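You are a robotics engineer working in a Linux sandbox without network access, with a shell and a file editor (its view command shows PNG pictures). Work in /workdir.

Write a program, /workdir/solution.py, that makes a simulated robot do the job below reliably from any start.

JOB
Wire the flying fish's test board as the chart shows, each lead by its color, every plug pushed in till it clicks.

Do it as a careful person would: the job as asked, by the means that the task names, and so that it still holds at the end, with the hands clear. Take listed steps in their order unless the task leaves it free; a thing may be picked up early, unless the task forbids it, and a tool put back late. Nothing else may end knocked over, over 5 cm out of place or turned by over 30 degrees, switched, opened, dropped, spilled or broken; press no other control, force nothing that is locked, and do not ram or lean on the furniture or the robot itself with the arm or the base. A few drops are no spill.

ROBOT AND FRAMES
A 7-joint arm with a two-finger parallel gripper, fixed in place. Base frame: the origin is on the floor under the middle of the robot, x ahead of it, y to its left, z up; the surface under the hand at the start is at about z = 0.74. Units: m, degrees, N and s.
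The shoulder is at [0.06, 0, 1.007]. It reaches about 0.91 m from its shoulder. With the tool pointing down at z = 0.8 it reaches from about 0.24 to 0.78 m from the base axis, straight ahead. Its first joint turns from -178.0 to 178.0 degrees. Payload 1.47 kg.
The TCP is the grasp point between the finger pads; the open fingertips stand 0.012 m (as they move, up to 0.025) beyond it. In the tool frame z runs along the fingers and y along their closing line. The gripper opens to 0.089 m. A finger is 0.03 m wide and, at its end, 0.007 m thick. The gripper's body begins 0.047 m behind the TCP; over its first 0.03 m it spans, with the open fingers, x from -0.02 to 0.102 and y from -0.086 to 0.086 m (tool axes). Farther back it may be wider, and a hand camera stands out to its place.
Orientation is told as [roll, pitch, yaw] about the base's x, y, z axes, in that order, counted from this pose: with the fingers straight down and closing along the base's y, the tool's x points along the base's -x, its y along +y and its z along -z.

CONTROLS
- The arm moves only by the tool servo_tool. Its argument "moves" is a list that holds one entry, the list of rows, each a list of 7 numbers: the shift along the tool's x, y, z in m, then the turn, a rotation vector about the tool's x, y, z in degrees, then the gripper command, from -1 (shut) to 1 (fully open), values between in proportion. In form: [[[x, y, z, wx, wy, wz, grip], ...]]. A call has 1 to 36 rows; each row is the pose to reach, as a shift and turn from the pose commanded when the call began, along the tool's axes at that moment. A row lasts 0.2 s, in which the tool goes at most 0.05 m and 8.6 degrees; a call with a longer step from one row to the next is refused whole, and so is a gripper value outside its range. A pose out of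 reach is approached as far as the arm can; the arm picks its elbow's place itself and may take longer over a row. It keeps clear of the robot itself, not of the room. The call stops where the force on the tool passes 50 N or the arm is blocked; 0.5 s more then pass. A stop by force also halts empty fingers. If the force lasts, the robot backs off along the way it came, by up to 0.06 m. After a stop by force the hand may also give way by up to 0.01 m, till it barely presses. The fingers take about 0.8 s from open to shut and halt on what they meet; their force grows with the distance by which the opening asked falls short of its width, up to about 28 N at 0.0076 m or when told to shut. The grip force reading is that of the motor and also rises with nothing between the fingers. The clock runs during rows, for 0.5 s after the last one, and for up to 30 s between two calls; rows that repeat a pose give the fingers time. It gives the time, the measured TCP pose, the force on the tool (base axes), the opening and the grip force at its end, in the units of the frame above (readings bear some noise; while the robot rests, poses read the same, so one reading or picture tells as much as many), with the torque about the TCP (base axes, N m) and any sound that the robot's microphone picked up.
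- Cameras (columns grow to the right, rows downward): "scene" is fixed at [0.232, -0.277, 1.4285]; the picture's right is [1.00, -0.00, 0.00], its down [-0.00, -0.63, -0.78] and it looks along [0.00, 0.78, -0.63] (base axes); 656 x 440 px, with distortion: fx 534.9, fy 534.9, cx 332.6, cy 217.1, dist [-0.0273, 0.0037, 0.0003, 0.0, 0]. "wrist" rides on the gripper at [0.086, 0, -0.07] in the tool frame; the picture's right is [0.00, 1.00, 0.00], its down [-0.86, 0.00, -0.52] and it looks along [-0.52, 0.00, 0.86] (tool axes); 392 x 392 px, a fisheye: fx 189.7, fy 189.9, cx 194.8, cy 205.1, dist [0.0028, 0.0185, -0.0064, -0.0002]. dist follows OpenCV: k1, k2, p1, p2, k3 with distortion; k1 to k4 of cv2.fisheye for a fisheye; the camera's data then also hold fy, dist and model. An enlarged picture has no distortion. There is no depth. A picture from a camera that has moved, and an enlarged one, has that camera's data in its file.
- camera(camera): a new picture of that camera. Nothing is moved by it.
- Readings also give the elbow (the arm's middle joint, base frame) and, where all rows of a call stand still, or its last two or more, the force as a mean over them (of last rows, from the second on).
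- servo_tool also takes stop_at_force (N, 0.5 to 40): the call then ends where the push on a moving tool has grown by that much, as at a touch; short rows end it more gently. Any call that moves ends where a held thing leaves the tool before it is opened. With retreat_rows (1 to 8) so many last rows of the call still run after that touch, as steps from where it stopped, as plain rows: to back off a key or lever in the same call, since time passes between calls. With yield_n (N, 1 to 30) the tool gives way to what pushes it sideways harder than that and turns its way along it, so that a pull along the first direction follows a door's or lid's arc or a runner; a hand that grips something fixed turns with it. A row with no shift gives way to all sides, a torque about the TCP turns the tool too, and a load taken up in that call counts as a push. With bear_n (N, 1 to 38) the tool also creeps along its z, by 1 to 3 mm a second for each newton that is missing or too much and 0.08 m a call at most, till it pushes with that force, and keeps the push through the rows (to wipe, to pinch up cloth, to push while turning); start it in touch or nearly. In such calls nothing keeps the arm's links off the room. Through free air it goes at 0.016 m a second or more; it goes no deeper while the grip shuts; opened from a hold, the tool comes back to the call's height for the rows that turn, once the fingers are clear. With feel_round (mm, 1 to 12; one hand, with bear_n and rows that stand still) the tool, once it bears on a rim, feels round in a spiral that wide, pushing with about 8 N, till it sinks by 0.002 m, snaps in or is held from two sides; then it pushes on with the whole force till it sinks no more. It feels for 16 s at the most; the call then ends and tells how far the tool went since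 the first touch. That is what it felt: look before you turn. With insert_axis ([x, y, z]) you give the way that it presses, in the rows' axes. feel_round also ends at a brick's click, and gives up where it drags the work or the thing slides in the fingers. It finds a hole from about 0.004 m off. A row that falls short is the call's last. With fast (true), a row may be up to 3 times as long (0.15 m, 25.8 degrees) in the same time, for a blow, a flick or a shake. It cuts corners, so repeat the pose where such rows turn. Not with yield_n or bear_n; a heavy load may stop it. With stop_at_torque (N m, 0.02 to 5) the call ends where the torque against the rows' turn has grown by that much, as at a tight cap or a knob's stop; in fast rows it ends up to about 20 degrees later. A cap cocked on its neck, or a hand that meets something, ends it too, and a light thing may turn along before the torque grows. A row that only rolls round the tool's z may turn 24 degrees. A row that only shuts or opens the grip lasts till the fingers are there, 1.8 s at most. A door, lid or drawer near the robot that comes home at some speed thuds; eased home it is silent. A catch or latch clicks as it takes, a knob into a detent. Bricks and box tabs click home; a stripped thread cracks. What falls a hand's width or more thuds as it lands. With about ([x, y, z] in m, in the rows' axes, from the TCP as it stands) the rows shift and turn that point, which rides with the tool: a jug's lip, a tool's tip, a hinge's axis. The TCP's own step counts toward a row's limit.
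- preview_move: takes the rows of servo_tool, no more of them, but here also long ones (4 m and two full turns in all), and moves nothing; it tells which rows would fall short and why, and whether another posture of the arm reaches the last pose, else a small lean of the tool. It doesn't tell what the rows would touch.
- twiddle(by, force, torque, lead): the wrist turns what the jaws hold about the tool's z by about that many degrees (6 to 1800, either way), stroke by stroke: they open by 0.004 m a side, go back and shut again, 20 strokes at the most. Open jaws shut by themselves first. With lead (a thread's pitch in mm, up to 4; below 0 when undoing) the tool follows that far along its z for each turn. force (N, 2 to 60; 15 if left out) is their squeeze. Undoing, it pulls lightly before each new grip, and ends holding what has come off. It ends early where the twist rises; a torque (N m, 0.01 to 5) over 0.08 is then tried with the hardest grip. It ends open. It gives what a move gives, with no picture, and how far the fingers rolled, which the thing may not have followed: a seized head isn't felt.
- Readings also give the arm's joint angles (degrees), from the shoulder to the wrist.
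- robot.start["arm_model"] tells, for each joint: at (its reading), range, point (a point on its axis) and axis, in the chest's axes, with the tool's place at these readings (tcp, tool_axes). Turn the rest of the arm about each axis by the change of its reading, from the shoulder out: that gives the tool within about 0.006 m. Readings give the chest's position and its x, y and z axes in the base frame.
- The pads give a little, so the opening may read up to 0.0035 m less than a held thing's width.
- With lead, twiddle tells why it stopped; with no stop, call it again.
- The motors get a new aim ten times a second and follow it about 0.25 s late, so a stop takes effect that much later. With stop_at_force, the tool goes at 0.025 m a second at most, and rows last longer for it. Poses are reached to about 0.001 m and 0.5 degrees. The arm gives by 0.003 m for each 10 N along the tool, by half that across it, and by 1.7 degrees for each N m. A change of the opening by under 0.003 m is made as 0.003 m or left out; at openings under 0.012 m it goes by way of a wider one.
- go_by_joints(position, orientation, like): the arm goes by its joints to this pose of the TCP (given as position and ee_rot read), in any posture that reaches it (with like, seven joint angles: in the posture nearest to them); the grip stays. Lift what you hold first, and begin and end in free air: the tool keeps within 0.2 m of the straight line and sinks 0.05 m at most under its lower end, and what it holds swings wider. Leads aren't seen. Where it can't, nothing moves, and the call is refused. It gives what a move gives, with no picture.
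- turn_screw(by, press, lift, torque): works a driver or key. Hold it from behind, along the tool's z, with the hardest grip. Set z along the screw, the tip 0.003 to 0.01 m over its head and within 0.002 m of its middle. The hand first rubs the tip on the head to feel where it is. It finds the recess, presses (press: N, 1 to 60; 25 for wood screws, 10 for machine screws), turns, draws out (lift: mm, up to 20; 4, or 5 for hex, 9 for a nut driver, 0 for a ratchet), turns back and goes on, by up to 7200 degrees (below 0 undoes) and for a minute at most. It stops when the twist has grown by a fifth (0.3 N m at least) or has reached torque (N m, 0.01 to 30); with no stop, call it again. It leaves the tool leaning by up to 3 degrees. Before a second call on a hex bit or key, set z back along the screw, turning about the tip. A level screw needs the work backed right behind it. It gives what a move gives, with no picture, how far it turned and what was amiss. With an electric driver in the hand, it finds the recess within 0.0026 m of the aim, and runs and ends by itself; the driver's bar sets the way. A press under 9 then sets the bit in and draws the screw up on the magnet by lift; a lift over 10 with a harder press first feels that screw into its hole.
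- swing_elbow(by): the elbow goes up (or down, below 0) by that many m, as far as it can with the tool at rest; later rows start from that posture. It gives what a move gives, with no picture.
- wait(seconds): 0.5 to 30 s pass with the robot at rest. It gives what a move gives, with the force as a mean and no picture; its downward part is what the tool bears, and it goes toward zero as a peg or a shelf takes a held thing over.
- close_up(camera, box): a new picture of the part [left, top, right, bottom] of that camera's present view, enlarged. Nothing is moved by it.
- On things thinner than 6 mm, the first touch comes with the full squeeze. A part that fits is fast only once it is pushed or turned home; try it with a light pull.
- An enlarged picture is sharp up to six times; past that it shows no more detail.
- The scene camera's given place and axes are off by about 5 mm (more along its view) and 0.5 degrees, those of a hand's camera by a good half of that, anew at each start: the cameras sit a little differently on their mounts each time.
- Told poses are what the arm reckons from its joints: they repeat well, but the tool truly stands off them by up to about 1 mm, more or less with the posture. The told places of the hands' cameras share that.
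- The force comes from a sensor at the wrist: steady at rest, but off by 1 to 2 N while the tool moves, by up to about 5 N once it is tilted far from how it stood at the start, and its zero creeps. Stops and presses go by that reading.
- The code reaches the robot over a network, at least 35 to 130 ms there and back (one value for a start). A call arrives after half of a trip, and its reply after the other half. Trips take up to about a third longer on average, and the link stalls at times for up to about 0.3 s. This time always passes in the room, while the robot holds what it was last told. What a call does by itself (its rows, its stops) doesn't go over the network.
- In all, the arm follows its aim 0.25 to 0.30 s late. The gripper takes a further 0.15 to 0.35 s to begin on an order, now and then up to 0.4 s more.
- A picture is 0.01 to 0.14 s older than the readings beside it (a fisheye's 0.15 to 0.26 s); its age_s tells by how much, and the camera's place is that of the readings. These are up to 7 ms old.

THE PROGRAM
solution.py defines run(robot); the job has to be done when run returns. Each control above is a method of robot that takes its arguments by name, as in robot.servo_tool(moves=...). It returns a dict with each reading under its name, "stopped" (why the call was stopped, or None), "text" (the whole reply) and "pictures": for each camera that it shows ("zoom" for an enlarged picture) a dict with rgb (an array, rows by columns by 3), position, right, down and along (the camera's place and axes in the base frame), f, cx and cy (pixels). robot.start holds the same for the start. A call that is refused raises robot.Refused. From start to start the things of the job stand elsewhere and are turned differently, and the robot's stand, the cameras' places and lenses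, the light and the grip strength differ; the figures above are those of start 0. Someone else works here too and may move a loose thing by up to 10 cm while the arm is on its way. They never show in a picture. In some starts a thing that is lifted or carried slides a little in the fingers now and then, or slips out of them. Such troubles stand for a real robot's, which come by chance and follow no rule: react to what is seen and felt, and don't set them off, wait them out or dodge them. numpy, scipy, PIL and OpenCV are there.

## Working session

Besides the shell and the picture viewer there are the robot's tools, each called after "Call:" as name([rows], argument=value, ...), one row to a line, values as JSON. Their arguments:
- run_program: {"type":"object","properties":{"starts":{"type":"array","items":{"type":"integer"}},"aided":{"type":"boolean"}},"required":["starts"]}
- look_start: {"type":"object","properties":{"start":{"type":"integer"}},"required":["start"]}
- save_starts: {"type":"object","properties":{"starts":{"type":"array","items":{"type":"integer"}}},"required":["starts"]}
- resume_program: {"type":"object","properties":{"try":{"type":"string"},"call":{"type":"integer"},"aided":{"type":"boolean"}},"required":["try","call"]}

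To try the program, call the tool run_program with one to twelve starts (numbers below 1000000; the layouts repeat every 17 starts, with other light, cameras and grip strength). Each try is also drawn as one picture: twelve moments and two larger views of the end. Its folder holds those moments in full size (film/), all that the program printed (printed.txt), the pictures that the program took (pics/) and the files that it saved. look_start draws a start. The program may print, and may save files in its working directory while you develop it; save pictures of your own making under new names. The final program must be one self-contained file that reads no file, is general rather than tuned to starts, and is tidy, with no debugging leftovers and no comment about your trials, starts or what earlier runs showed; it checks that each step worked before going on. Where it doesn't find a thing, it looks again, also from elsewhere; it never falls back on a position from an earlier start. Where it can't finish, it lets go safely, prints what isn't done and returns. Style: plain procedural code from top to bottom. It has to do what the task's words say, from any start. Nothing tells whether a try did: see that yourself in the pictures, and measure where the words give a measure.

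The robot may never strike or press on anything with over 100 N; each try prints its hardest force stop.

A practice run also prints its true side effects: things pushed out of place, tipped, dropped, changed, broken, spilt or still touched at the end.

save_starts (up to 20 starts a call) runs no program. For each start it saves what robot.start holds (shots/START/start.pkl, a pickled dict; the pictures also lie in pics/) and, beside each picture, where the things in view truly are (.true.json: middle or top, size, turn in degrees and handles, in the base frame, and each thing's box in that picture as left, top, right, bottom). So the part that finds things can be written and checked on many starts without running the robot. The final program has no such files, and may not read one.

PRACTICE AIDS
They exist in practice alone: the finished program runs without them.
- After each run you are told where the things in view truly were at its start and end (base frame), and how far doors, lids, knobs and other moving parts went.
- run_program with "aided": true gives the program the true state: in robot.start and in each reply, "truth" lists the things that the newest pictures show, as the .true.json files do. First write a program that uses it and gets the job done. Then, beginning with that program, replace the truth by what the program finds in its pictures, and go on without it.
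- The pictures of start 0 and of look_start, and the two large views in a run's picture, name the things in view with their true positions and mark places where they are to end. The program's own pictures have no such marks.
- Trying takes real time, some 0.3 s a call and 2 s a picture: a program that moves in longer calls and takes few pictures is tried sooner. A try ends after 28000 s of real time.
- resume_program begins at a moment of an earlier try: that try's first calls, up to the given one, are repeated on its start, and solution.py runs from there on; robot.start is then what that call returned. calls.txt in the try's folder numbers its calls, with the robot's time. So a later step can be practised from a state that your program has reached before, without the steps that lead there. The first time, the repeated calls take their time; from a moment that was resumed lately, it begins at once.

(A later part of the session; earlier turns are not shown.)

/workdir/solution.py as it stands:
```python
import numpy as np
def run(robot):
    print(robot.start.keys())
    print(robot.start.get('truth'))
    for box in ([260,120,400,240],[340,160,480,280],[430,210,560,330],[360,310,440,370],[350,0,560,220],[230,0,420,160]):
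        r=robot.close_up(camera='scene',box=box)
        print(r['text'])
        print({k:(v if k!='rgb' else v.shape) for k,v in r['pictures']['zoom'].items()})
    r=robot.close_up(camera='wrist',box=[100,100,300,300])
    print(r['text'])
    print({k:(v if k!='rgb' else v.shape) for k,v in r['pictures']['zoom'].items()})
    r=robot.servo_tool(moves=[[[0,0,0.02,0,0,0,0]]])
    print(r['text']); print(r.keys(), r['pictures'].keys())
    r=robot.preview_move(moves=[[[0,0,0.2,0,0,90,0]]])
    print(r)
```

```bash
cd /workdir; ls -R runs/003_start0; cut -c1-1200 runs/003_start0/printed.txt | grep -v "^\[{'name" | head -70; cat runs/003_start0/calls.txt | cut -c1-300; grep -h -o '{"name": "wiring chart[^}]*}' shots/*/pics/*.true.json; grep -h -o '"name": "[a-z ]*"' shots/*/pics/*.true.json | sort | uniq -c
```

```text
runs/003_start0:
calls.txt
film
film.png
pics
printed.txt
solution.py

runs/003_start0/film:
00_0s.png
01_0s.png
02_0s.png
03_0s.png
04_0s.png
05_0s.png
06_2s.png
07_2s.png
08_2s.png
09_2s.png
10_2s.png
11_2s.png

runs/003_start0/pics:
000_scene.json
000_scene.png
000_wrist.json
000_wrist.png
001_zoom.json
001_zoom.png
002_zoom.json
002_zoom.png
003_zoom.json
003_zoom.png
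004_zoom.json
004_zoom.png
005_zoom.json
005_zoom.png
006_zoom.json
006_zoom.png
007_zoom.json
007_zoom.png
dict_keys(['stopped', 'text', 'time', 'position', 'ee_rot', 'ft_force', 'ft_torque', 'grip_width', 'finger_force', 'joint angles', 'elbow', 'chest position', 'chest axes', 'truth', 'pictures', 'arm_model'])
3.69 times; it has an f, cx and cy of its own
{'position': array([ 0.232 , -0.277 ,  1.4285]), 'right': array([ 1.e+00, -9.e-04,  0.e+00]), 'down': array([-6.000e-04, -6.301e-01, -7.765e-01]), 'along': array([ 7.000e-04,  7.765e-01, -6.301e-01]), 'f': 1976.0, 'cx': 337.4, 'cy': 359.1, 'age_s': 0.093, 'rgb': (444, 656, 3)}
3.69 times; it has an f, cx and cy of its own
{'position': array([ 0.232 , -0.277 ,  1.4285]), 'right': array([ 1.e+00, -9.e-04,  0.e+00]), 'down': array([-6.000e-04, -6.301e-01, -7.765e-01]), 'along': array([ 7.000e-04,  7.765e-01, -6.301e-01]), 'f': 1973.2, 'cx': 41.8, 'cy': 211.1, 'age_s': 0.087, 'rgb': (444, 656, 3)}
3.68 times; it has an f, cx and cy of its own
{'position': array([ 0.232 , -0.277 ,  1.4285]), 'right': array([ 1.e+00, -9.e-04,  0.e+00]), 'down': array([-6.000e-04, -6.301e-01, -7.765e-01]), 'along': array([ 7.000e-04,  7.765e-01, -6.301e-01]), 'f': 1966.5, 'cx': -271.7, 'cy': 26.1, 'age_s': 0.09, 'rgb': (444, 656, 3)}
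7.35 times; it has an f, cx and cy of its own
{'position': array([ 0.232 , -0.277 ,  1.4285]), 'right': array([ 1.e+00, -9.e-04,  0.e+00]), 'down': array([-6.000e-04, -6.301e-01, -7.765e-01]), 'along': array([ 7.000e-04,  7.765e-01, -6.301e-01]), 'f': 3930.2, 'cx': -168.9, 'cy': -683.4, 'age_s': 0.094, 'rgb': (444, 656, 3)}
2.00 times; it has an f, cx and cy of its own
{'position': array([ 0.232 , -0.277 ,  1.4285]), 'right': array([ 1.e+00, -9.e-04,  0.e+00]), 'down': array([-6.000e-04, -6.301e-01, -7.765e-01]), 'along': array([ 7.000e-04,  7.765e-01, -6.301e-01]), 'f': 1068.4, 'cx': 81.3, 'cy': 437.9, 'age_s': 0.107, 'rgb': (444, 656, 3)}
2.75 times; it has an f, cx and cy of its own
{'position': array([ 0.232 , -0.277 ,  1.4285]), 'right': array([ 1.e+00, -9.e-04,  0.e+00]), 'down': array([-6.000e-04, -6.301e-01, -7.765e-01]), 'along': array([ 7.000e-04,  7.765e-01, -6.301e-01]), 'f': 1472.5, 'cx': 349.0, 'cy': 601.0, 'age_s': 0.111, 'rgb': (444, 656, 3)}
1.58 times; it has an f, cx and cy of its own
{'position': array([0.1636, 0.397 , 1.1368]), 'right': array([4.0e-04, 1.0e+00, 2.6e-03]), 'down': array([ 0.8565, -0.0016,  0.5161]), 'along': array([ 0.5161,  0.002 , -0.8565]), 'f': 299.0, 'cx': 183.2, 'cy': 208.1, 'age_s': 0.222, 'rgb': (392, 392, 3)}
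time: 1.8
position: [0.2496, 0.3982, 1.0476]
ee_rot: [-0.1, 0.1, 0.0]
ft_force: [0.1, 0.1, -0.1]
ft_torque: [-0.02, 0.01, -0.01]
grip_width: 0.044
finger_force: 0.0
joint angles: [63.3, -7.3, 1.1, 111.6, 0.2, 75.8, -115.7]
elbow: [0.0659, 0.0139, 1.304]
joints allow a turn about the tool's z of: [290.0, -60.0]
chest position: [-0.0, -0.0001, 1.007]
chest axes: [[1.0, 0.0, 0.0], [0.0, 1.0, 0.0], [0.0, 0.0, 1.0]]
dict_keys(['stopped', 'text', 'time', 'position', 'ee_rot', 'ft_force', 'ft_torque', 'grip_width', 'finger_force', 'joint angles', 'elbow', "joints allow a turn about the tool's z of", 'chest position', 'chest axes', 'truth', 'pictures']) dict_keys([])
{'stopped': None, 'text': 'every row is in reach', 'every row is in reach': '', 'truth': [{'name': 'red lead', 'centre': [0.0, 0.576, 0.743], 'corners': [[0.042, 0.501, 0.746], [0.079, 0.54, 0.746], [-0.032, 0.631, 0.742], [-0.061, 0.599, 0.742]], 'top_z': 0.746}, {'name': 'red plug', 'centre': [0.058, 0.487, 0.746], 'size': [0.012, 0.012, 0.046], 'yaw': -132.0, 'tilt': 90, 'foot_top_z': [0.74, 0.752]}, {'name': 'red plug', 'centre': [0.094, 0.526, 0.746], 'size': [0.012, 0.012, 0.046], 'yaw': -132.0, 'tilt': 90, 'foot_top_z': [0.74, 0.752]}, {'name': 'black lead', 'centre': [0.237, 0.484, 0.743], 'corners': [[0.288, 0.448, 0.742], [0.213, 0.567, 0.746], [0.17, 0.537, 0.746], [0.253, 0.423, 0.742]], 'top_z': 0.747}, {'name': 'black plug', 'centre': [0.158, 0.554, 0.746], 'size': [0.012, 0.012, 0.046], 'yaw': 33.0, 'tilt': 90, 'foot_top_z': [0.74, 0.753]}, {'name': 'black plug', 'centre': [0.202, 0.584, 0.746], 'size': [0.012, 0.012, 0.046], 'yaw': 31.0, 'tilt': 90, 'foot_top_z': [0.74, 0.752]}, {'name': 'yellow lead', 'centre': [0.404, 0.177, 0.743], 'corners': [[0.459, 0.14, 0.742], [0.371, 0.257, 0.746], [0.33, 0.222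, 0.746], [0.434, 0.117, 0.742]], 'top_z': 0.746}, {'name': 'yel
1 0.1 s close_up
2 0.1 s close_up
3 0.2 s close_up
4 0.2 s close_up
5 0.3 s close_up
6 0.4 s close_up
7 0.5 s close_up
8 1.8 s servo_tool
9 1.9 s preview_move
{"name": "wiring chart", "centre": [0.731, 0.515, 0.873], "size": [0.42, 0.193, 0.265], "yaw": -45.0, "tilt": 0, "foot_top_z": [0.74, 1.005], "box": [137, 37, 359, 238]}
{"name": "wiring chart", "centre": [0.731, 0.515, 0.873], "size": [0.42, 0.193, 0.265], "yaw": -45.0, "tilt": 0, "foot_top_z": [0.74, 1.005], "box": [192, 191, 414, 375]}
{"name": "wiring chart", "centre": [0.614, 0.54, 0.873], "size": [0.42, 0.193, 0.265], "yaw": -46.0, "tilt": 0, "foot_top_z": [0.74, 1.005], "box": [401, 53, 645, 287]}
{"name": "wiring chart", "centre": [0.614, 0.54, 0.873], "size": [0.42, 0.193, 0.265], "yaw": -46.0, "tilt": 0, "foot_top_z": [0.74, 1.005], "box": [162, 237, 311, 321]}
{"name": "wiring chart", "centre": [0.614, 0.544, 0.873], "size": [0.42, 0.193, 0.265], "yaw": -50.0, "tilt": 0, "foot_top_z": [0.74, 1.005], "box": [88, 2, 310, 225]}
{"name": "wiring chart", "centre": [0.614, 0.544, 0.873], "size": [0.42, 0.193, 0.265], "yaw": -50.0, "tilt": 0, "foot_top_z": [0.74, 1.005], "box": [189, 145, 413, 347]}
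     34 "name": "black lead"
     68 "name": "black plug"
     34 "name": "blue lead"
     68 "name": "blue plug"
     34 "name": "green lead"
     68 "name": "green plug"
     34 "name": "red lead"
     68 "name": "red plug"
      6 "name": "wiring chart"
     34 "name": "yellow lead"
     68 "name": "yellow plug"
```

```bash
cd /workdir; python3 -c "
import cv2,numpy as np
ims=[cv2.imread(f'runs/003_start0/pics/00{i}_zoom.png') for i in range(1,7)]
cv2.imwrite('tmp/a.png',np.vstack([np.hstack(ims[2*r:2*r+2]) for r in range(3)]))
"
```

```text
(no output)
```

View /workdir/tmp/a.png

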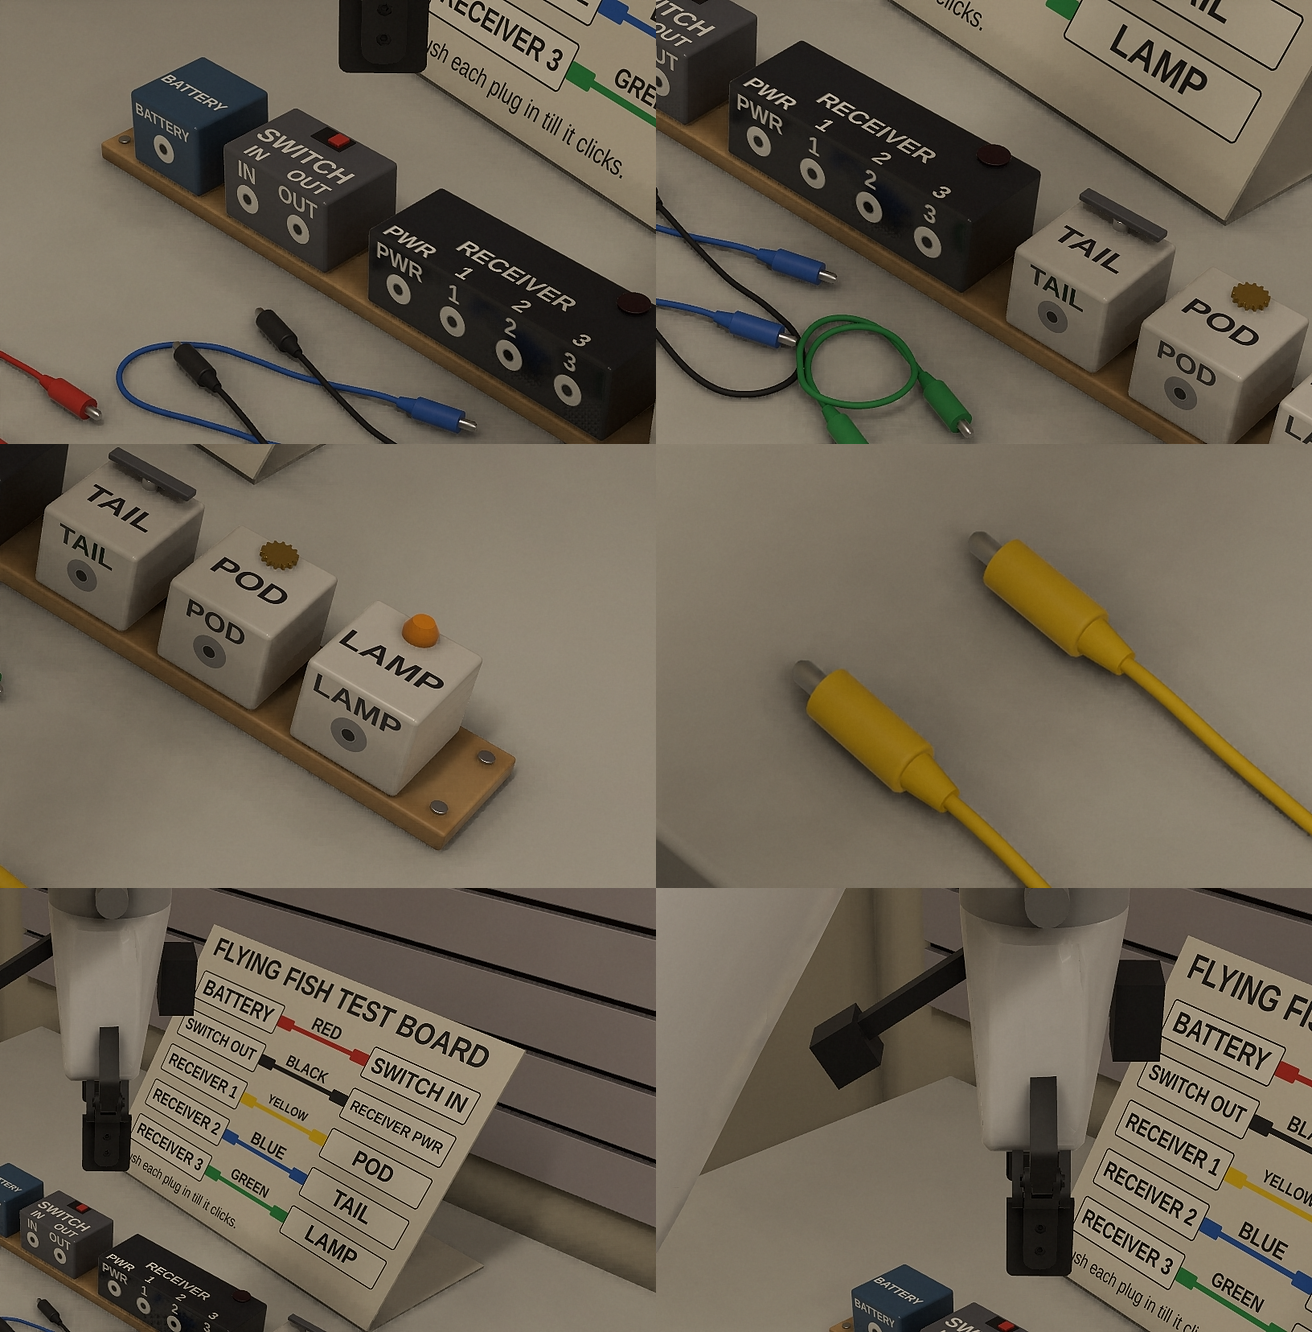

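```bash
cd /workdir; cat > lib0.py <<'E'
import numpy as np, cv2, pickle
from scipy.spatial.transform import Rotation as Rot
R0=np.diag([-1.,1.,-1.])
def rot_of(r): return Rot.from_euler('xyz',r['ee_rot'],degrees=True).as_matrix()@R0
def down(yaw): return Rot.from_euler('z',yaw,degrees=True).as_matrix()@R0
S={}
def call(robot,rows,**k):
    r=robot.servo_tool(moves=[[list(map(float,x)) for x in rows]],**k); S['r']=r; return r
def g_of(w): return float(np.clip(2*w/0.089-1,-1,1))
def cur_yaw():
    r=S['r']; y=r['ee_rot'][2]; ref=np.degrees(np.arctan2(r['position'][1],r['position'][0]))-180-r['joint angles'][6]
    return y+360*round((ref-y)/360)
def move(robot,p,yaw,g,step=0.04,**k):
    r=S['r']; R=rot_of(r); d=R.T@(np.array(p)-r['position'])
    dy=yaw-cur_yaw()
    tilt=Rot.from_matrix(R.T@down(cur_yaw())).as_rotvec()
    n=int(max(1,np.ceil(np.linalg.norm(d)/step),np.ceil(abs(dy)/8.2)))
    if n>36:
        move(robot,(np.array(p)+r['position'])/2,yaw-dy/2,g,step,**k); return move(robot,p,yaw,g,step,**k)
    rows=[]
    for i in range(1,n+1):
        t=i/n
        v=(Rot.from_rotvec(tilt*t)*Rot.from_rotvec([0,0,-np.radians(dy*t)])).as_rotvec(degrees=True)
        rows.append([*(d*t),*v,g])
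    return call(robot,rows,**k)
def proj(pic,P):
    P=np.atleast_2d(P)-pic['position']; x=P@pic['right']; y=P@pic['down']; z=P@pic['along']
    if pic.get('model')=='fisheye':
        r=np.hypot(x,y); th=np.arctan2(r,z); k=pic['dist']; td=th*(1+k[0]*th**2+k[1]*th**4+k[2]*th**6+k[3]*th**8)
        s=td/np.maximum(r,1e-9); return np.c_[pic['cx']+pic['f']*x*s,pic['cy']+pic['fy']*y*s]
    x=x/z;y=y/z
    if pic.get('model')=='radial':
        k=pic['dist']; r2=x*x+y*y; s=1+k[0]*r2+k[1]*r2*r2; x=x*s;y=y*s
    return np.c_[pic['cx']+pic['f']*x,pic['cy']+pic.get('fy',pic['f'])*y]
def zoom(robot,cam,pic,P,half):
    u,v=proj(pic,P)[0]
    return robot.close_up(camera=cam,box=[int(u-half),int(v-half),int(u+half),int(v+half)])['pictures']['zoom']
E
cat > exp.py <<'E'
import time
def run(robot):
    S['r']=robot.start; log=[]
    c=np.array([0.365,0.53,0.77]); 
    u=np.array([0.77,-0.64,0]); n=np.array([0.64,0.77,0])
    for s,back,z,yaw in ((0,0.10,0.95,10),(-0.15,0.06,0.87,30),(0.0,0.06,0.87,20),(0.17,0.06,0.87,5),(0.0,0.12,0.87,-45),(0,0.05,0.92,-135)):
        p=c+s*u-back*n; p[2]=z
        t0=time.time()
        r=move(robot,p,yaw,1)
        print(r['position'],r['ee_rot'],r['joint angles'],r['stopped'],r['time'],time.time()-t0)
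        pic=robot.camera(camera='wrist')['pictures']['wrist']
        zs=[]
        for ds in (-0.08,0.08):
            try: zs.append(zoom(robot,'wrist',pic,c+(s+ds)*u,55))
            except robot.Refused as e: print(e)
        log.append((r,pic,zs))
    pickle.dump(log,open('log.pkl','wb'))
E
cat lib0.py exp.py > solution.py
```

```text
(no output)
```

Call:
run_program(starts=[0])

```text
start 0: the program ran to its end; ended at 16 s after 24 calls; force stops 0; side effects: none; picture: runs/004_start0/film.png
truly, at the start (base frame, m): red lead middle [0.0, 0.576, 0.743]; red plug middle [0.058, 0.487, 0.746], turned -132.0 degrees; red plug middle [0.094, 0.526, 0.746], turned -132.0 degrees; black lead middle [0.237, 0.484, 0.743]; black plug middle [0.158, 0.554, 0.746], turned 33.0 degrees; black plug middle [0.202, 0.584, 0.746], turned 31.0 degrees; yellow lead middle [0.404, 0.177, 0.743]; yellow plug middle [0.317, 0.238, 0.746], turned 41.0 degrees; yellow plug middle [0.358, 0.273, 0.746], turned 41.0 degrees; blue lead middle [0.184, 0.534, 0.743]; blue plug middle [0.265, 0.466, 0.746], turned -115.0 degrees; blue plug middle [0.288, 0.514, 0.746], turned -117.0 degrees; green lead middle [0.313, 0.444, 0.746]; green plug middle [0.308, 0.388, 0.746], turned -154.0 degrees; green plug middle [0.357, 0.412, 0.746], turned -154.0 degrees
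truly, at the end (base frame, m): red lead middle [0.0, 0.576, 0.743]; red plug middle [0.058, 0.487, 0.746], turned -132.0 degrees; red plug middle [0.094, 0.526, 0.746], turned -132.0 degrees; black lead middle [0.237, 0.484, 0.743]; black plug middle [0.158, 0.554, 0.746], turned 33.0 degrees; black plug middle [0.202, 0.584, 0.746], turned 31.0 degrees; yellow lead middle [0.404, 0.177, 0.743]; yellow plug middle [0.317, 0.238, 0.746], turned 41.0 degrees; yellow plug middle [0.358, 0.273, 0.746], turned 41.0 degrees; blue lead middle [0.184, 0.534, 0.743]; blue plug middle [0.265, 0.466, 0.746], turned -115.0 degrees; blue plug middle [0.288, 0.514, 0.746], turned -117.0 degrees; green lead middle [0.313, 0.444, 0.746]; green plug middle [0.308, 0.388, 0.746], turned -154.0 degrees; green plug middle [0.357, 0.412, 0.746], turned -154.0 degrees; wiring chart middle [0.472, 0.781, 0.873], turned -53.0 degrees
[0.3007, 0.4526, 0.951] [-0.1, -0.1, 9.9] [61.3, 9.0, 0.8, 108.7, -0.3, 62.3, -127.7] None 2.2 1.2261018753051758
[0.2121, 0.5794, 0.8701] [0.3, 0.0, 30.0] [70.0, 30.1, 6.4, 92.4, -3.6, 57.5, -132.5] None 4.8 1.239149808883667
[0.3256, 0.4855, 0.8701] [-0.2, 0.1, 20.3] [58.5, 21.8, 3.2, 104.9, -1.6, 53.5, -137.8] None 7.1 1.1618502140045166
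[0.4572, 0.374, 0.8697] [0.2, 0.0, 4.6] [48.1, 20.3, -5.4, 107.3, 2.5, 52.4, -143.1] None 9.1 0.9395878314971924
[0.2885, 0.4369, 0.8691] [0.1, -0.2, -44.7] [65.2, 11.3, -2.8, 120.1, 0.5, 48.6, -73.2] None 12.1 1.5535528659820557
[0.3332, 0.491, 0.9202] [-0.1, -0.3, -134.9] [73.1, 20.5, -14.1, 98.8, 5.7, 61.6, 12.0] None 15.3 1.613140344619751
```

```bash
cd /workdir; d=$(ls -d runs/* | tail -1); ls $d $d/pics; python3 -c "
import cv2,numpy as np,pickle,sys
log=pickle.load(open('$d/log.pkl','rb'))
rows=[np.hstack([p['rgb']]+[z['rgb'] for z in zs])[:,:,::-1] for r,p,zs in log]
cv2.imwrite('tmp/a.png',np.vstack(rows[:3]));cv2.imwrite('tmp/b.png',np.vstack(rows[3:]))
"
```

```text
runs/004_start0:
calls.txt
film
film.png
log.pkl
pics
printed.txt
solution.py

runs/004_start0/pics:
000_scene.json
000_scene.png
000_wrist.json
000_wrist.png
002_wrist.json
002_wrist.png
003_zoom.json
003_zoom.png
004_zoom.json
004_zoom.png
006_wrist.json
006_wrist.png
007_zoom.json
007_zoom.png
008_zoom.json
008_zoom.png
011_wrist.json
011_wrist.png
012_zoom.json
012_zoom.png
013_zoom.json
013_zoom.png
015_wrist.json
015_wrist.png
016_zoom.json
016_zoom.png
017_zoom.json
017_zoom.png
019_wrist.json
019_wrist.png
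021_zoom.json
021_zoom.png
022_zoom.json
022_zoom.png
024_wrist.json
024_wrist.png
025_zoom.json
025_zoom.png
026_zoom.json
026_zoom.png
```

View /workdir/tmp/a.png

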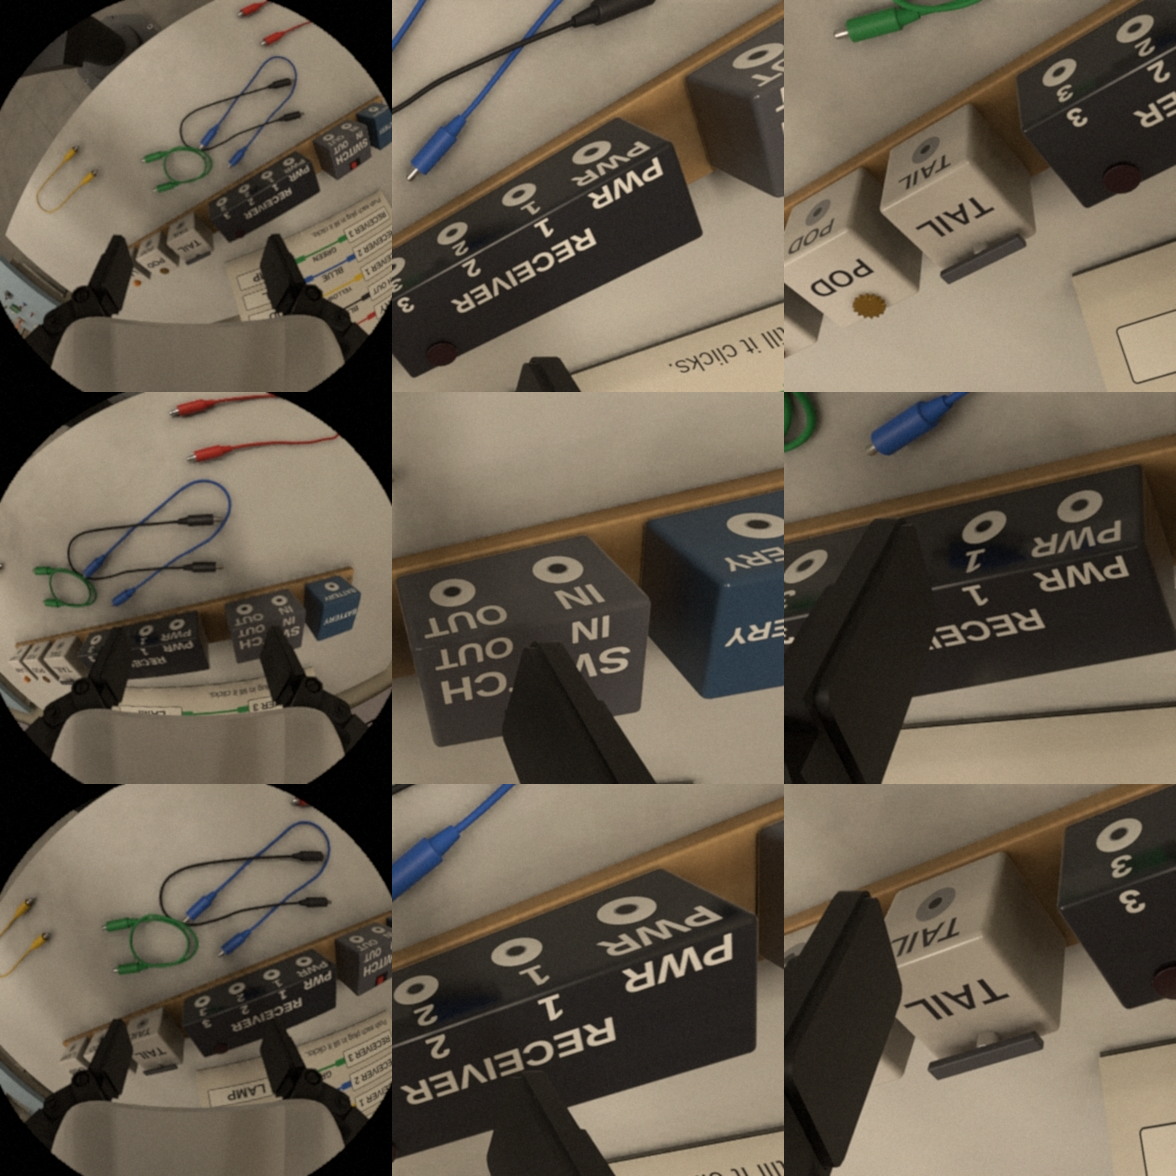

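View /workdir/tmp/b.png

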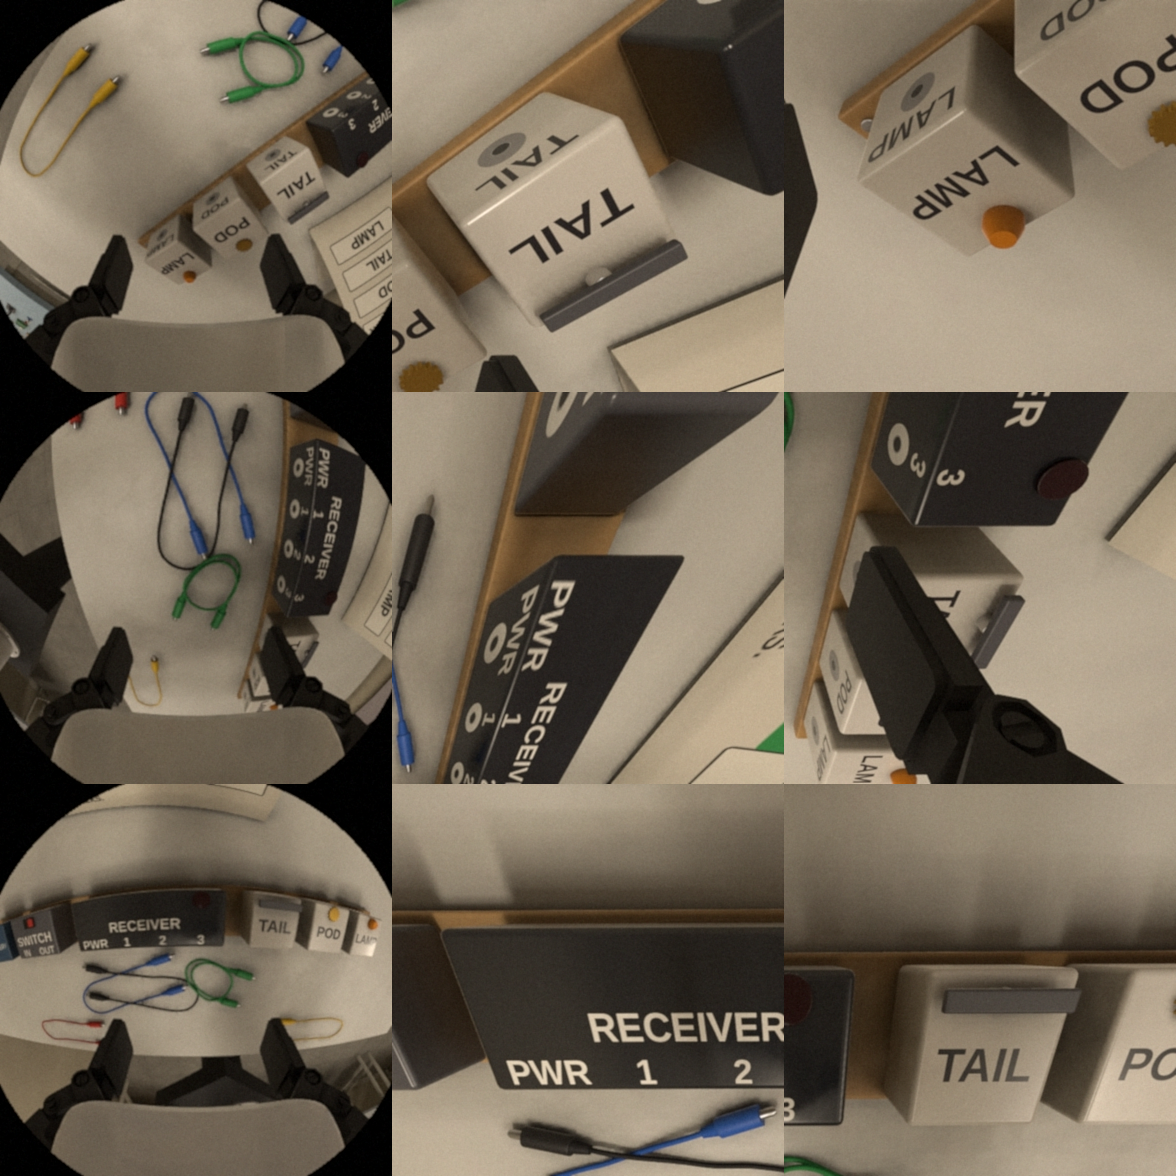

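```bash
cd /workdir; cat > tmp/tri.py <<'E'
import sys; sys.path.insert(0,'.')
from lib0 import *
import json
from scipy.optimize import least_squares
log=pickle.load(open('runs/004_start0/log.pkl','rb'))
Z=lambda v,k: log[v][2][k]
def J(i):
    d=json.load(open(f'runs/003_start0/pics/00{i}_zoom.json')); d={k:np.array(v) if isinstance(v,list) else v for k,v in d.items()}
    d['rgb']=cv2.imread(f'runs/003_start0/pics/00{i}_zoom.png')[:,:,::-1]; return d
obs=[(Z(0,0),{3:(199,152),4:(128,194),5:(60,233)}),(Z(0,1),{6:(274,73),5:(352,26),7:(140,150),8:(34,212)}),
(Z(1,0),{2:(59,200),1:(165,176),0:(366,132)}),(Z(1,1),{3:(295,113),4:(200,135)}),(Z(2,0),{3:(233,125),4:(124,167),5:(24,205)}),(Z(2,1),{7:(148,119),6:(335,50)}),
(Z(3,0),{7:(109,150)}),(Z(3,1),{9:(133,94)}),(Z(4,0),{3:(104,251),4:(81,325)}),(Z(4,1),{6:(113,52)}),
(J(1),{0:(164,149),1:(247,199),2:(297,229),3:(398,289),4:(452,321),5:(509,355),6:(567,389)}),(J(2),{7:(395,317),8:(524,393)}),(J(3),{9:(348,290)})]
def res(x,show=False):
    a=x[3]; u=np.array([np.cos(a),np.sin(a),0]); s=np.r_[x[4:7],0,x[7:13]]; out=[]
    for i,(p,o) in enumerate(obs):
        q=dict(p)
        if i<10:
            A=np.c_[p['right'],p['down'],p['along']]; q['position']=p['position']+A@x[13:16]; B=A@Rot.from_rotvec(x[16:19]).as_matrix()
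        else:
            A=np.c_[p['right'],p['down'],p['along']]; q['position']=p['position']+A@x[19:22]; B=A@Rot.from_rotvec(x[22:25]).as_matrix()
        q['right'],q['down'],q['along']=B.T
        for k,uv in o.items(): out+=list(proj(q,x[:3]+s[k]*u)[0]-uv)
    return np.r_[out,x[13:16]/0.003,x[16:19]/0.005,x[19:22]/0.005,x[22:25]/0.009]
x0=np.r_[0.33,0.56,0.77,-0.7,-.2,-.12,-.08,.04,.08,.12,.2,.27,.34,np.zeros(12)]
s=least_squares(res,x0); print(np.round(s.x,4),np.degrees(s.x[3]),np.round(s.fun,1))
x=s.x; a=x[3]; u=np.array([np.cos(a),np.sin(a),0]); n=np.array([-u[1],u[0],0])
# rectified views
def rect(p,o,e1,e2,w,h,res=0.0005):
    gx,gy=np.meshgrid(np.arange(w)*res,np.arange(h)*res)
    P=o+gx.reshape(-1,1)*e1+gy.reshape(-1,1)*e2; uv=proj(p,P).astype(np.float32).reshape(h,w,2)
    return cv2.remap(p['rgb'],uv[...,0],uv[...,1],cv2.INTER_LINEAR)
ims=[]
for i in (10,11,12):
    p=obs[i][0]; q=dict(p);A=np.c_[p['right'],p['down'],p['along']]; q['position']=p['position']+A@x[19:22]; B=A@Rot.from_rotvec(x[22:25]).as_matrix();q['right'],q['down'],q['along']=B.T
    o=x[:3]-0.25*u; o[2]=0.82
    f=rect(q,o,u,np.array([0,0,-1.]),1300,180)
    o=x[:3]-0.25*u+0.08*n; o[2]=0.80
    t=rect(q,o,u,-n,1300,200)
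    ims.append(np.vstack([t,f]))
im=np.max(ims,axis=0).astype(np.uint8)
im=np.where(ims[0].sum(2,keepdims=True)>0,ims[0],np.where(ims[1].sum(2,keepdims=True)>0,ims[1],ims[2]))
cv2.imwrite('tmp/a.png',im[:,:,::-1])
E
python3 tmp/tri.py
```

```text
[ 2.676e-01  5.863e-01  7.714e-01 -7.814e-01 -1.949e-01 -1.211e-01
 -7.900e-02  3.960e-02  7.950e-02  1.198e-01  2.003e-01  2.749e-01
  3.503e-01 -3.000e-04 -6.000e-04 -1.100e-03 -4.800e-03 -1.200e-03
  7.000e-04  3.000e-04 -5.000e-04  1.500e-03 -5.000e-03  1.400e-03
 -8.000e-03] -44.77308175978564 [-0.  -0.  -1.2 -0.1  0.4 -0.5  0.7 -0.9 -0.9  1.7  0.4  0.1 -0.8  0.4
  0.3 -0.7  0.2 -0.  -0.2 -0.2 -0.5 -0.2 -0.4 -1.3  0.9  0.9  0.5  0.2
  0.1  0.1  1.8  1.6 -0.6  0.8 -0.4 -0.1 -1.  -1.6 -1.5 -0.3  0.3 -0.2
  1.3  0.2 -0.4  0.   0.3  0.   0.8  0.2  0.2  0.1 -0.4 -0.  -1.3 -0.6
 -0.2  0.8  1.5 -0.3 -0.5 -0.5 -0.   0.3 -0.1 -0.2 -0.4 -1.  -0.2  0.1
  0.1 -0.1  0.3 -0.6  0.2 -0.9]
```

View /workdir/tmp/a.png

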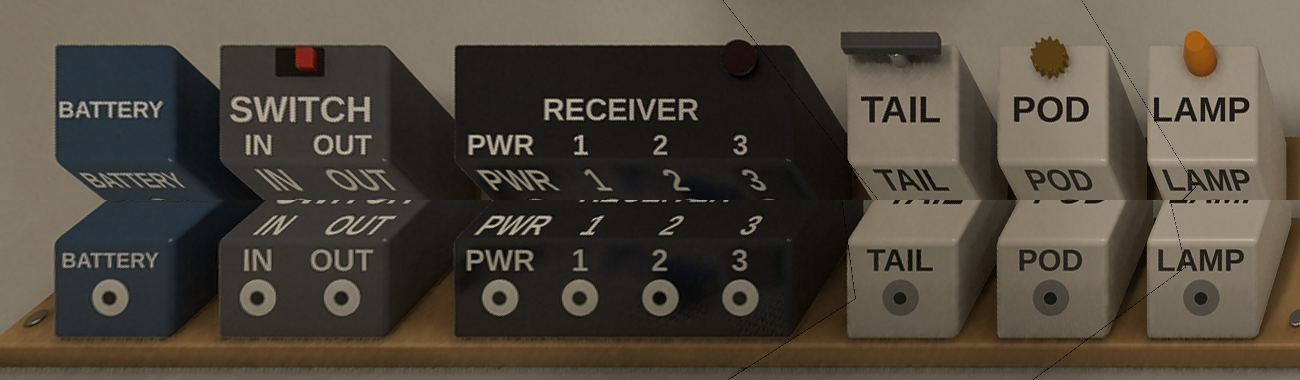

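```bash
cd /workdir; cat > exp.py <<'E'
def show(tag,r): print(tag,'|',' '.join(l for l in r['text'].split('\n') if not l.startswith(('chest','elbow','joints allow'))))
def run(robot):
    S['r']=robot.start; log={}
    pl=[t for t in robot.start['truth'] if t['name']=='yellow plug'][1]
    c=np.array(pl['centre']); a=pl['yaw']+90; d=np.array([np.cos(np.radians(a)),np.sin(np.radians(a)),0])
    yaw=a-180
    p=c-0.008*d
    move(robot,p+[0,0,0.15],yaw,g_of(0.03))
    r=move(robot,p+[0,0,0.06],yaw,g_of(0.03)); show('above',r)
    pic=robot.camera(camera='wrist')['pictures']['wrist']; log['above']=(r,pic,zoom(robot,'wrist',pic,c,40))
    sc=robot.start['pictures']['scene']
    r=move(robot,p+[0,0,0.01],yaw,g_of(0.03),stop_at_force=3); show('touch',r)
    r=move(robot,np.array(r['position'])+[0,0,0.003],yaw,g_of(0.03)); show('up',r)
    r=call(robot,[[0,0,0,0,0,0,-1]]); show('shut',r)
    log['grip']=(r,zoom(robot,'scene',sc,r['position'],40))
    r=move(robot,np.array(r['position'])+[0,0,0.06],yaw,-1); show('lift',r)
    pic=robot.camera(camera='wrist')['pictures']['wrist']
    R=rot_of(r); h=np.array(r['position'])+R@[0.015,0,0.018]
    log['held']=(r,pic,zoom(robot,'wrist',pic,h,40),zoom(robot,'scene',sc,h,40))
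    an=np.radians(-44.77); u=np.array([np.cos(an),np.sin(an),0]); n=np.array([-u[1],u[0],0])
    s=np.array([0.2676,0.5863,0.7714])+0.04*u
    dz=log['grip'][0]['position'][2]-0.746
    q=s-0.05*n+[0,0,dz]
    r=move(robot,q+[0,0,0.04],-134.77,-1); show('over',r)
    r=move(robot,q,-134.77,-1); show('front',r)
    r=move(robot,q+0.013*n,-134.77,-1); show('near',r)
    pic=robot.camera(camera='wrist')['pictures']['wrist']
    log['near']=(r,pic,zoom(robot,'wrist',pic,s,40),zoom(robot,'scene',sc,s,30))
    for i in range(12):
        r=call(robot,[[0.002,0,0,0,0,0,-1]]*2); show('push',r)
        if np.linalg.norm(r['ft_force'])>35: break
    log['in']=(r,zoom(robot,'wrist',pic,s,40),zoom(robot,'scene',sc,s,30))
    pickle.dump(log,open('log.pkl','wb'))
E
cat lib0.py exp.py > solution.py
```

```text
(no output)
```

Call:
run_program(starts=[0], aided=true)

```text
start 0: the program ran to its end; ended at 27 s after 32 calls; force stops 0; side effects: tb yellow lead b is still touched; picture: runs/005_start0/film.png
truly, at the start (base frame, m): red lead middle [0.0, 0.576, 0.743]; red plug middle [0.058, 0.487, 0.746], turned -132.0 degrees; red plug middle [0.094, 0.526, 0.746], turned -132.0 degrees; black lead middle [0.237, 0.484, 0.743]; black plug middle [0.158, 0.554, 0.746], turned 33.0 degrees; black plug middle [0.202, 0.584, 0.746], turned 31.0 degrees; yellow lead middle [0.404, 0.177, 0.743]; yellow plug middle [0.317, 0.238, 0.746], turned 41.0 degrees; yellow plug middle [0.358, 0.273, 0.746], turned 41.0 degrees; blue lead middle [0.184, 0.534, 0.743]; blue plug middle [0.265, 0.466, 0.746], turned -115.0 degrees; blue plug middle [0.288, 0.514, 0.746], turned -117.0 degrees; green lead middle [0.313, 0.444, 0.746]; green plug middle [0.308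, 0.388, 0.746], turned -154.0 degrees; green plug middle [0.357, 0.412, 0.746], turned -154.0 degrees
truly, at the end (base frame, m): red lead middle [0.0, 0.576, 0.743]; red plug middle [0.058, 0.487, 0.746], turned -132.0 degrees; red plug middle [0.094, 0.526, 0.746], turned -132.0 degrees; black lead middle [0.237, 0.484, 0.743]; black plug middle [0.158, 0.554, 0.746], turned 33.0 degrees; black plug middle [0.202, 0.584, 0.746], turned 31.0 degrees; yellow lead middle [0.297, 0.396, 0.751]; yellow plug middle [0.292, 0.228, 0.746], turned 173.0 degrees; yellow plug middle [0.281, 0.543, 0.769], turned -45.0 degrees; blue lead middle [0.184, 0.534, 0.743]; blue plug middle [0.265, 0.466, 0.746], turned -115.0 degrees; blue plug middle [0.288, 0.514, 0.746], turned -117.0 degrees; green lead middle [0.313, 0.444, 0.746]; green plug middle [0.308, 0.388, 0.746], turned -154.0 degrees; green plug middle [0.357, 0.412, 0.746], turned -154.0 degrees; wiring chart middle [0.472, 0.781, 0.873], turned -53.0 degrees
0.1, -0.2] ft_torque: [-0.03, -0.02, -0.01] grip_width: 0.0123 finger_force: 28.1 joint angles: [71.4, 32.5, -3.3, 102.2, 2.0, 45.2, 22.2]
push | time: 17.5 position: [0.2748, 0.5362, 0.7936] ee_rot: [0.3, 0.3, -135.0] ft_force: [-0.1, 0.1, -0.3] ft_torque: [-0.02, -0.02, -0.01] grip_width: 0.0123 finger_force: 27.6 joint angles: [71.2, 32.8, -3.3, 101.7, 2.0, 45.4, 22.0]
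push | time: 18.5 position: [0.2755, 0.5377, 0.7939] ee_rot: [0.3, 0.2, -135.0] ft_force: [-0.9, -0.7, 0.4] ft_torque: [-0.04, -0.04, -0.01] grip_width: 0.0123 finger_force: 27.1 joint angles: [71.2, 33.0, -3.3, 101.3, 2.0, 45.6, 22.0]
push | time: 19.5 position: [0.2756, 0.5379, 0.7941] ee_rot: [0.5, -0.3, -135.0] ft_force: [-4.2, -5.9, 3.0] ft_torque: [-0.08, -0.01, -0.04] grip_width: 0.0123 finger_force: 27.9 joint angles: [71.1, 33.4, -3.3, 100.5, 2.0, 46.6, 22.0]
push | time: 20.5 position: [0.2756, 0.5379, 0.7942] ee_rot: [0.5, -0.4, -135.0] ft_force: [-5.8, -8.2, 4.4] ft_torque: [-0.1, 0.0, -0.05] grip_width: 0.0123 finger_force: 28.1 joint angles: [71.1, 33.5, -3.2, 100.2, 2.0, 46.9, 22.0]
push | time: 21.5 position: [0.2756, 0.538, 0.7943] ee_rot: [0.6, -0.6, -135.0] ft_force: [-7.4, -10.7, 5.9] ft_torque: [-0.13, 0.02, -0.08] grip_width: 0.0123 finger_force: 27.5 joint angles: [71.0, 33.7, -3.2, 100.0, 2.0, 47.3, 21.9]
push | time: 22.4 position: [0.2756, 0.5384, 0.7945] ee_rot: [0.7, -1.0, -135.0] ft_force: [-11.1, -16.3, 8.7] ft_torque: [-0.21, 0.04, -0.13] grip_width: 0.0123 finger_force: 28.1 joint angles: [71.0, 33.9, -3.2, 99.4, 2.0, 47.9, 21.9]
push | time: 23.4 position: [0.2757, 0.5385, 0.7943] ee_rot: [0.8, -1.1, -135.0] ft_force: [-12.7, -18.8, 9.5] ft_torque: [-0.25, 0.05, -0.15] grip_width: 0.0123 finger_force: 27.8 joint angles: [70.9, 34.1, -3.2, 99.1, 2.0, 48.2, 21.9]
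push | time: 24.4 position: [0.2761, 0.5386, 0.7933] ee_rot: [0.8, -1.3, -135.0] ft_force: [-13.6, -20.5, 9.8] ft_torque: [-0.26, 0.1, -0.17] grip_width: 0.0123 finger_force: 27.9 joint angles: [70.9, 34.4, -3.1, 98.8, 2.1, 48.5, 21.9]
push | time: 25.4 position: [0.2765, 0.539, 0.7927] ee_rot: [0.8, -1.6, -134.9] ft_force: [-15.9, -22.5, 9.9] ft_torque: [-0.3, 0.13, -0.16] grip_width: 0.0123 finger_force: 27.5 joint angles: [70.7, 34.7, -3.0, 98.3, 2.1, 48.9, 21.7]
push | time: 26.4 position: [0.2768, 0.5395, 0.7908] ee_rot: [0.9, -1.8, -135.0] ft_force: [-16.1, -23.6, 8.3] ft_torque: [-0.33, 0.13, -0.16] grip_width: 0.0123 finger_force: 28.6 joint angles: [70.7, 35.2, -3.0, 97.8, 2.1, 49.1, 21.7]
```

```bash
cd /workdir; d=$(ls -d runs/* | tail -1); cat > mont.py <<'E'
import cv2,numpy as np
def mont(ims,cols,out,size=(392,392),labels=None):
    T=[]
    for i,a in enumerate(ims):
        s=min(size[0]/a.shape[1],size[1]/a.shape[0]); b=cv2.resize(a,None,fx=s,fy=s,interpolation=cv2.INTER_AREA if s<1 else cv2.INTER_LINEAR)
        t=np.zeros((size[1],size[0],3),np.uint8); t[:b.shape[0],:b.shape[1]]=b[:size[1],:size[0]]
        if labels: cv2.putText(t,str(labels[i]),(4,16),0,0.55,(0,255,255),2)
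        T.append(t)
    while len(T)%cols: T.append(T[0]*0)
    cv2.imwrite(out,np.vstack([np.hstack(T[i:i+cols]) for i in range(0,len(T),cols)])[:,:,::-1])
E
python3 -c "
import pickle;from mont import *
log=pickle.load(open('$d/log.pkl','rb'))
mont([p['rgb'] for k,v in log.items() for p in v[1:]],4,'tmp/a.png',labels=[k for k,v in log.items() for p in v[1:]])
"; cat $d/printed.txt | cut -c1-330
```

```text
above | time: 3.3 position: [0.3639, 0.2672, 0.806] ee_rot: [0.0, -0.1, -49.1] ft_force: [-0.2, 0.1, -0.3] ft_torque: [-0.01, -0.02, 0.0] grip_width: 0.0299 finger_force: 0.0 joint angles: [48.4, 4.4, -7.0, 142.1, 0.8, 33.5, -90.2]
touch | time: 6.0 position: [0.3623, 0.2675, 0.7652] ee_rot: [0.0, -0.1, -49.0] ft_force: [-0.3, -0.1, 1.1] ft_torque: [-0.03, 0.04, 0.0] grip_width: 0.0299 finger_force: 0.1 joint angles: [47.7, 10.8, -5.9, 143.0, 2.3, 26.2, -91.2] stopped in row 2: the force on the tool changed by as much as was asked; the commanded pose now l
up | time: 6.8 position: [0.3623, 0.2674, 0.7685] ee_rot: [0.1, -0.1, -49.0] ft_force: [-0.2, 0.0, 0.0] ft_torque: [0.01, -0.03, -0.01] grip_width: 0.0299 finger_force: 0.0 joint angles: [47.7, 10.3, -5.9, 143.0, 2.1, 26.6, -91.0]
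shut | time: 8.2 position: [0.3624, 0.2674, 0.7685] ee_rot: [-0.3, 0.2, -49.0] ft_force: [-0.3, 0.0, 0.0] mean force: [-0.22, -0.03, 0.02] ft_torque: [0.0, -0.04, 0.0] grip_width: 0.0123 finger_force: 27.3 joint angles: [47.4, 10.4, -5.7, 142.7, 2.8, 27.2, -91.7]
lift | time: 9.3 position: [0.3621, 0.2667, 0.8282] ee_rot: [0.1, -0.1, -49.0] ft_force: [-0.2, -0.3, -0.2] ft_torque: [0.04, -0.03, 0.0] grip_width: 0.0123 finger_force: 27.6 joint angles: [47.3, 0.8, -5.9, 141.7, 0.0, 37.4, -89.5]
over | time: 12.3 position: [0.2599, 0.523, 0.8342] ee_rot: [-0.3, 0.2, -134.6] ft_force: [-0.1, -0.1, -0.2] ft_torque: [0.01, -0.04, 0.0] grip_width: 0.0123 finger_force: 28.0 joint angles: [72.2, 25.6, -3.5, 105.7, 2.3, 48.3, 22.0]
front | time: 13.5 position: [0.2612, 0.522, 0.7939] ee_rot: [0.0, -0.1, -134.5] ft_force: [-0.2, 0.0, -0.2] ft_torque: [-0.01, -0.04, -0.01] grip_width: 0.0123 finger_force: 28.0 joint angles: [71.7, 29.8, -3.0, 106.5, 2.3, 43.7, 21.9]
near | time: 14.3 position: [0.2697, 0.5319, 0.7933] ee_rot: [0.3, 0.2, -135.0] ft_force: [-0.1, 0.2, -0.4] ft_torque: [-0.03, -0.03, 0.0] grip_width: 0.0123 finger_force: 27.4 joint angles: [71.6, 31.9, -3.3, 103.4, 1.9, 44.8, 22.4]
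push | time: 15.5 position: [0.2718, 0.533, 0.7937] ee_rot: [0.3, 0.3, -135.0] ft_force: [-0.2, 0.0, -0.3] ft_torque: [0.0, -0.04, -0.02] grip_width: 0.0123 finger_force: 27.5 joint angles: [71.4, 32.1, -3.4, 102.9, 2.0, 44.9, 22.2]
push | time: 16.5 position: [0.2727, 0.5351, 0.7936] ee_rot: [0.3, 0.2, -135.0] ft_force: [-0.2, 0.1, -0.2] ft_torque: [-0.03, -0.02, -0.01] grip_width: 0.0123 finger_force: 28.1 joint angles: [71.4, 32.5, -3.3, 102.2, 2.0, 45.2, 22.2]
push | time: 17.5 position: [0.2748, 0.5362, 0.7936] ee_rot: [0.3, 0.3, -135.0] ft_force: [-0.1, 0.1, -0.3] ft_torque: [-0.02, -0.02, -0.01] grip_width: 0.0123 finger_force: 27.6 joint angles: [71.2, 32.8, -3.3, 101.7, 2.0, 45.4, 22.0]
push | time: 18.5 position: [0.2755, 0.5377, 0.7939] ee_rot: [0.3, 0.2, -135.0] ft_force: [-0.9, -0.7, 0.4] ft_torque: [-0.04, -0.04, -0.01] grip_width: 0.0123 finger_force: 27.1 joint angles: [71.2, 33.0, -3.3, 101.3, 2.0, 45.6, 22.0]
push | time: 19.5 position: [0.2756, 0.5379, 0.7941] ee_rot: [0.5, -0.3, -135.0] ft_force: [-4.2, -5.9, 3.0] ft_torque: [-0.08, -0.01, -0.04] grip_width: 0.0123 finger_force: 27.9 joint angles: [71.1, 33.4, -3.3, 100.5, 2.0, 46.6, 22.0]
push | time: 20.5 position: [0.2756, 0.5379, 0.7942] ee_rot: [0.5, -0.4, -135.0] ft_force: [-5.8, -8.2, 4.4] ft_torque: [-0.1, 0.0, -0.05] grip_width: 0.0123 finger_force: 28.1 joint angles: [71.1, 33.5, -3.2, 100.2, 2.0, 46.9, 22.0]
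push | time: 21.5 position: [0.2756, 0.538, 0.7943] ee_rot: [0.6, -0.6, -135.0] ft_force: [-7.4, -10.7, 5.9] ft_torque: [-0.13, 0.02, -0.08] grip_width: 0.0123 finger_force: 27.5 joint angles: [71.0, 33.7, -3.2, 100.0, 2.0, 47.3, 21.9]
push | time: 22.4 position: [0.2756, 0.5384, 0.7945] ee_rot: [0.7, -1.0, -135.0] ft_force: [-11.1, -16.3, 8.7] ft_torque: [-0.21, 0.04, -0.13] grip_width: 0.0123 finger_force: 28.1 joint angles: [71.0, 33.9, -3.2, 99.4, 2.0, 47.9, 21.9]
push | time: 23.4 position: [0.2757, 0.5385, 0.7943] ee_rot: [0.8, -1.1, -135.0] ft_force: [-12.7, -18.8, 9.5] ft_torque: [-0.25, 0.05, -0.15] grip_width: 0.0123 finger_force: 27.8 joint angles: [70.9, 34.1, -3.2, 99.1, 2.0, 48.2, 21.9]
push | time: 24.4 position: [0.2761, 0.5386, 0.7933] ee_rot: [0.8, -1.3, -135.0] ft_force: [-13.6, -20.5, 9.8] ft_torque: [-0.26, 0.1, -0.17] grip_width: 0.0123 finger_force: 27.9 joint angles: [70.9, 34.4, -3.1, 98.8, 2.1, 48.5, 21.9]
push | time: 25.4 position: [0.2765, 0.539, 0.7927] ee_rot: [0.8, -1.6, -134.9] ft_force: [-15.9, -22.5, 9.9] ft_torque: [-0.3, 0.13, -0.16] grip_width: 0.0123 finger_force: 27.5 joint angles: [70.7, 34.7, -3.0, 98.3, 2.1, 48.9, 21.7]
push | time: 26.4 position: [0.2768, 0.5395, 0.7908] ee_rot: [0.9, -1.8, -135.0] ft_force: [-16.1, -23.6, 8.3] ft_torque: [-0.33, 0.13, -0.16] grip_width: 0.0123 finger_force: 28.6 joint angles: [70.7, 35.2, -3.0, 97.8, 2.1, 49.1, 21.7]
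```

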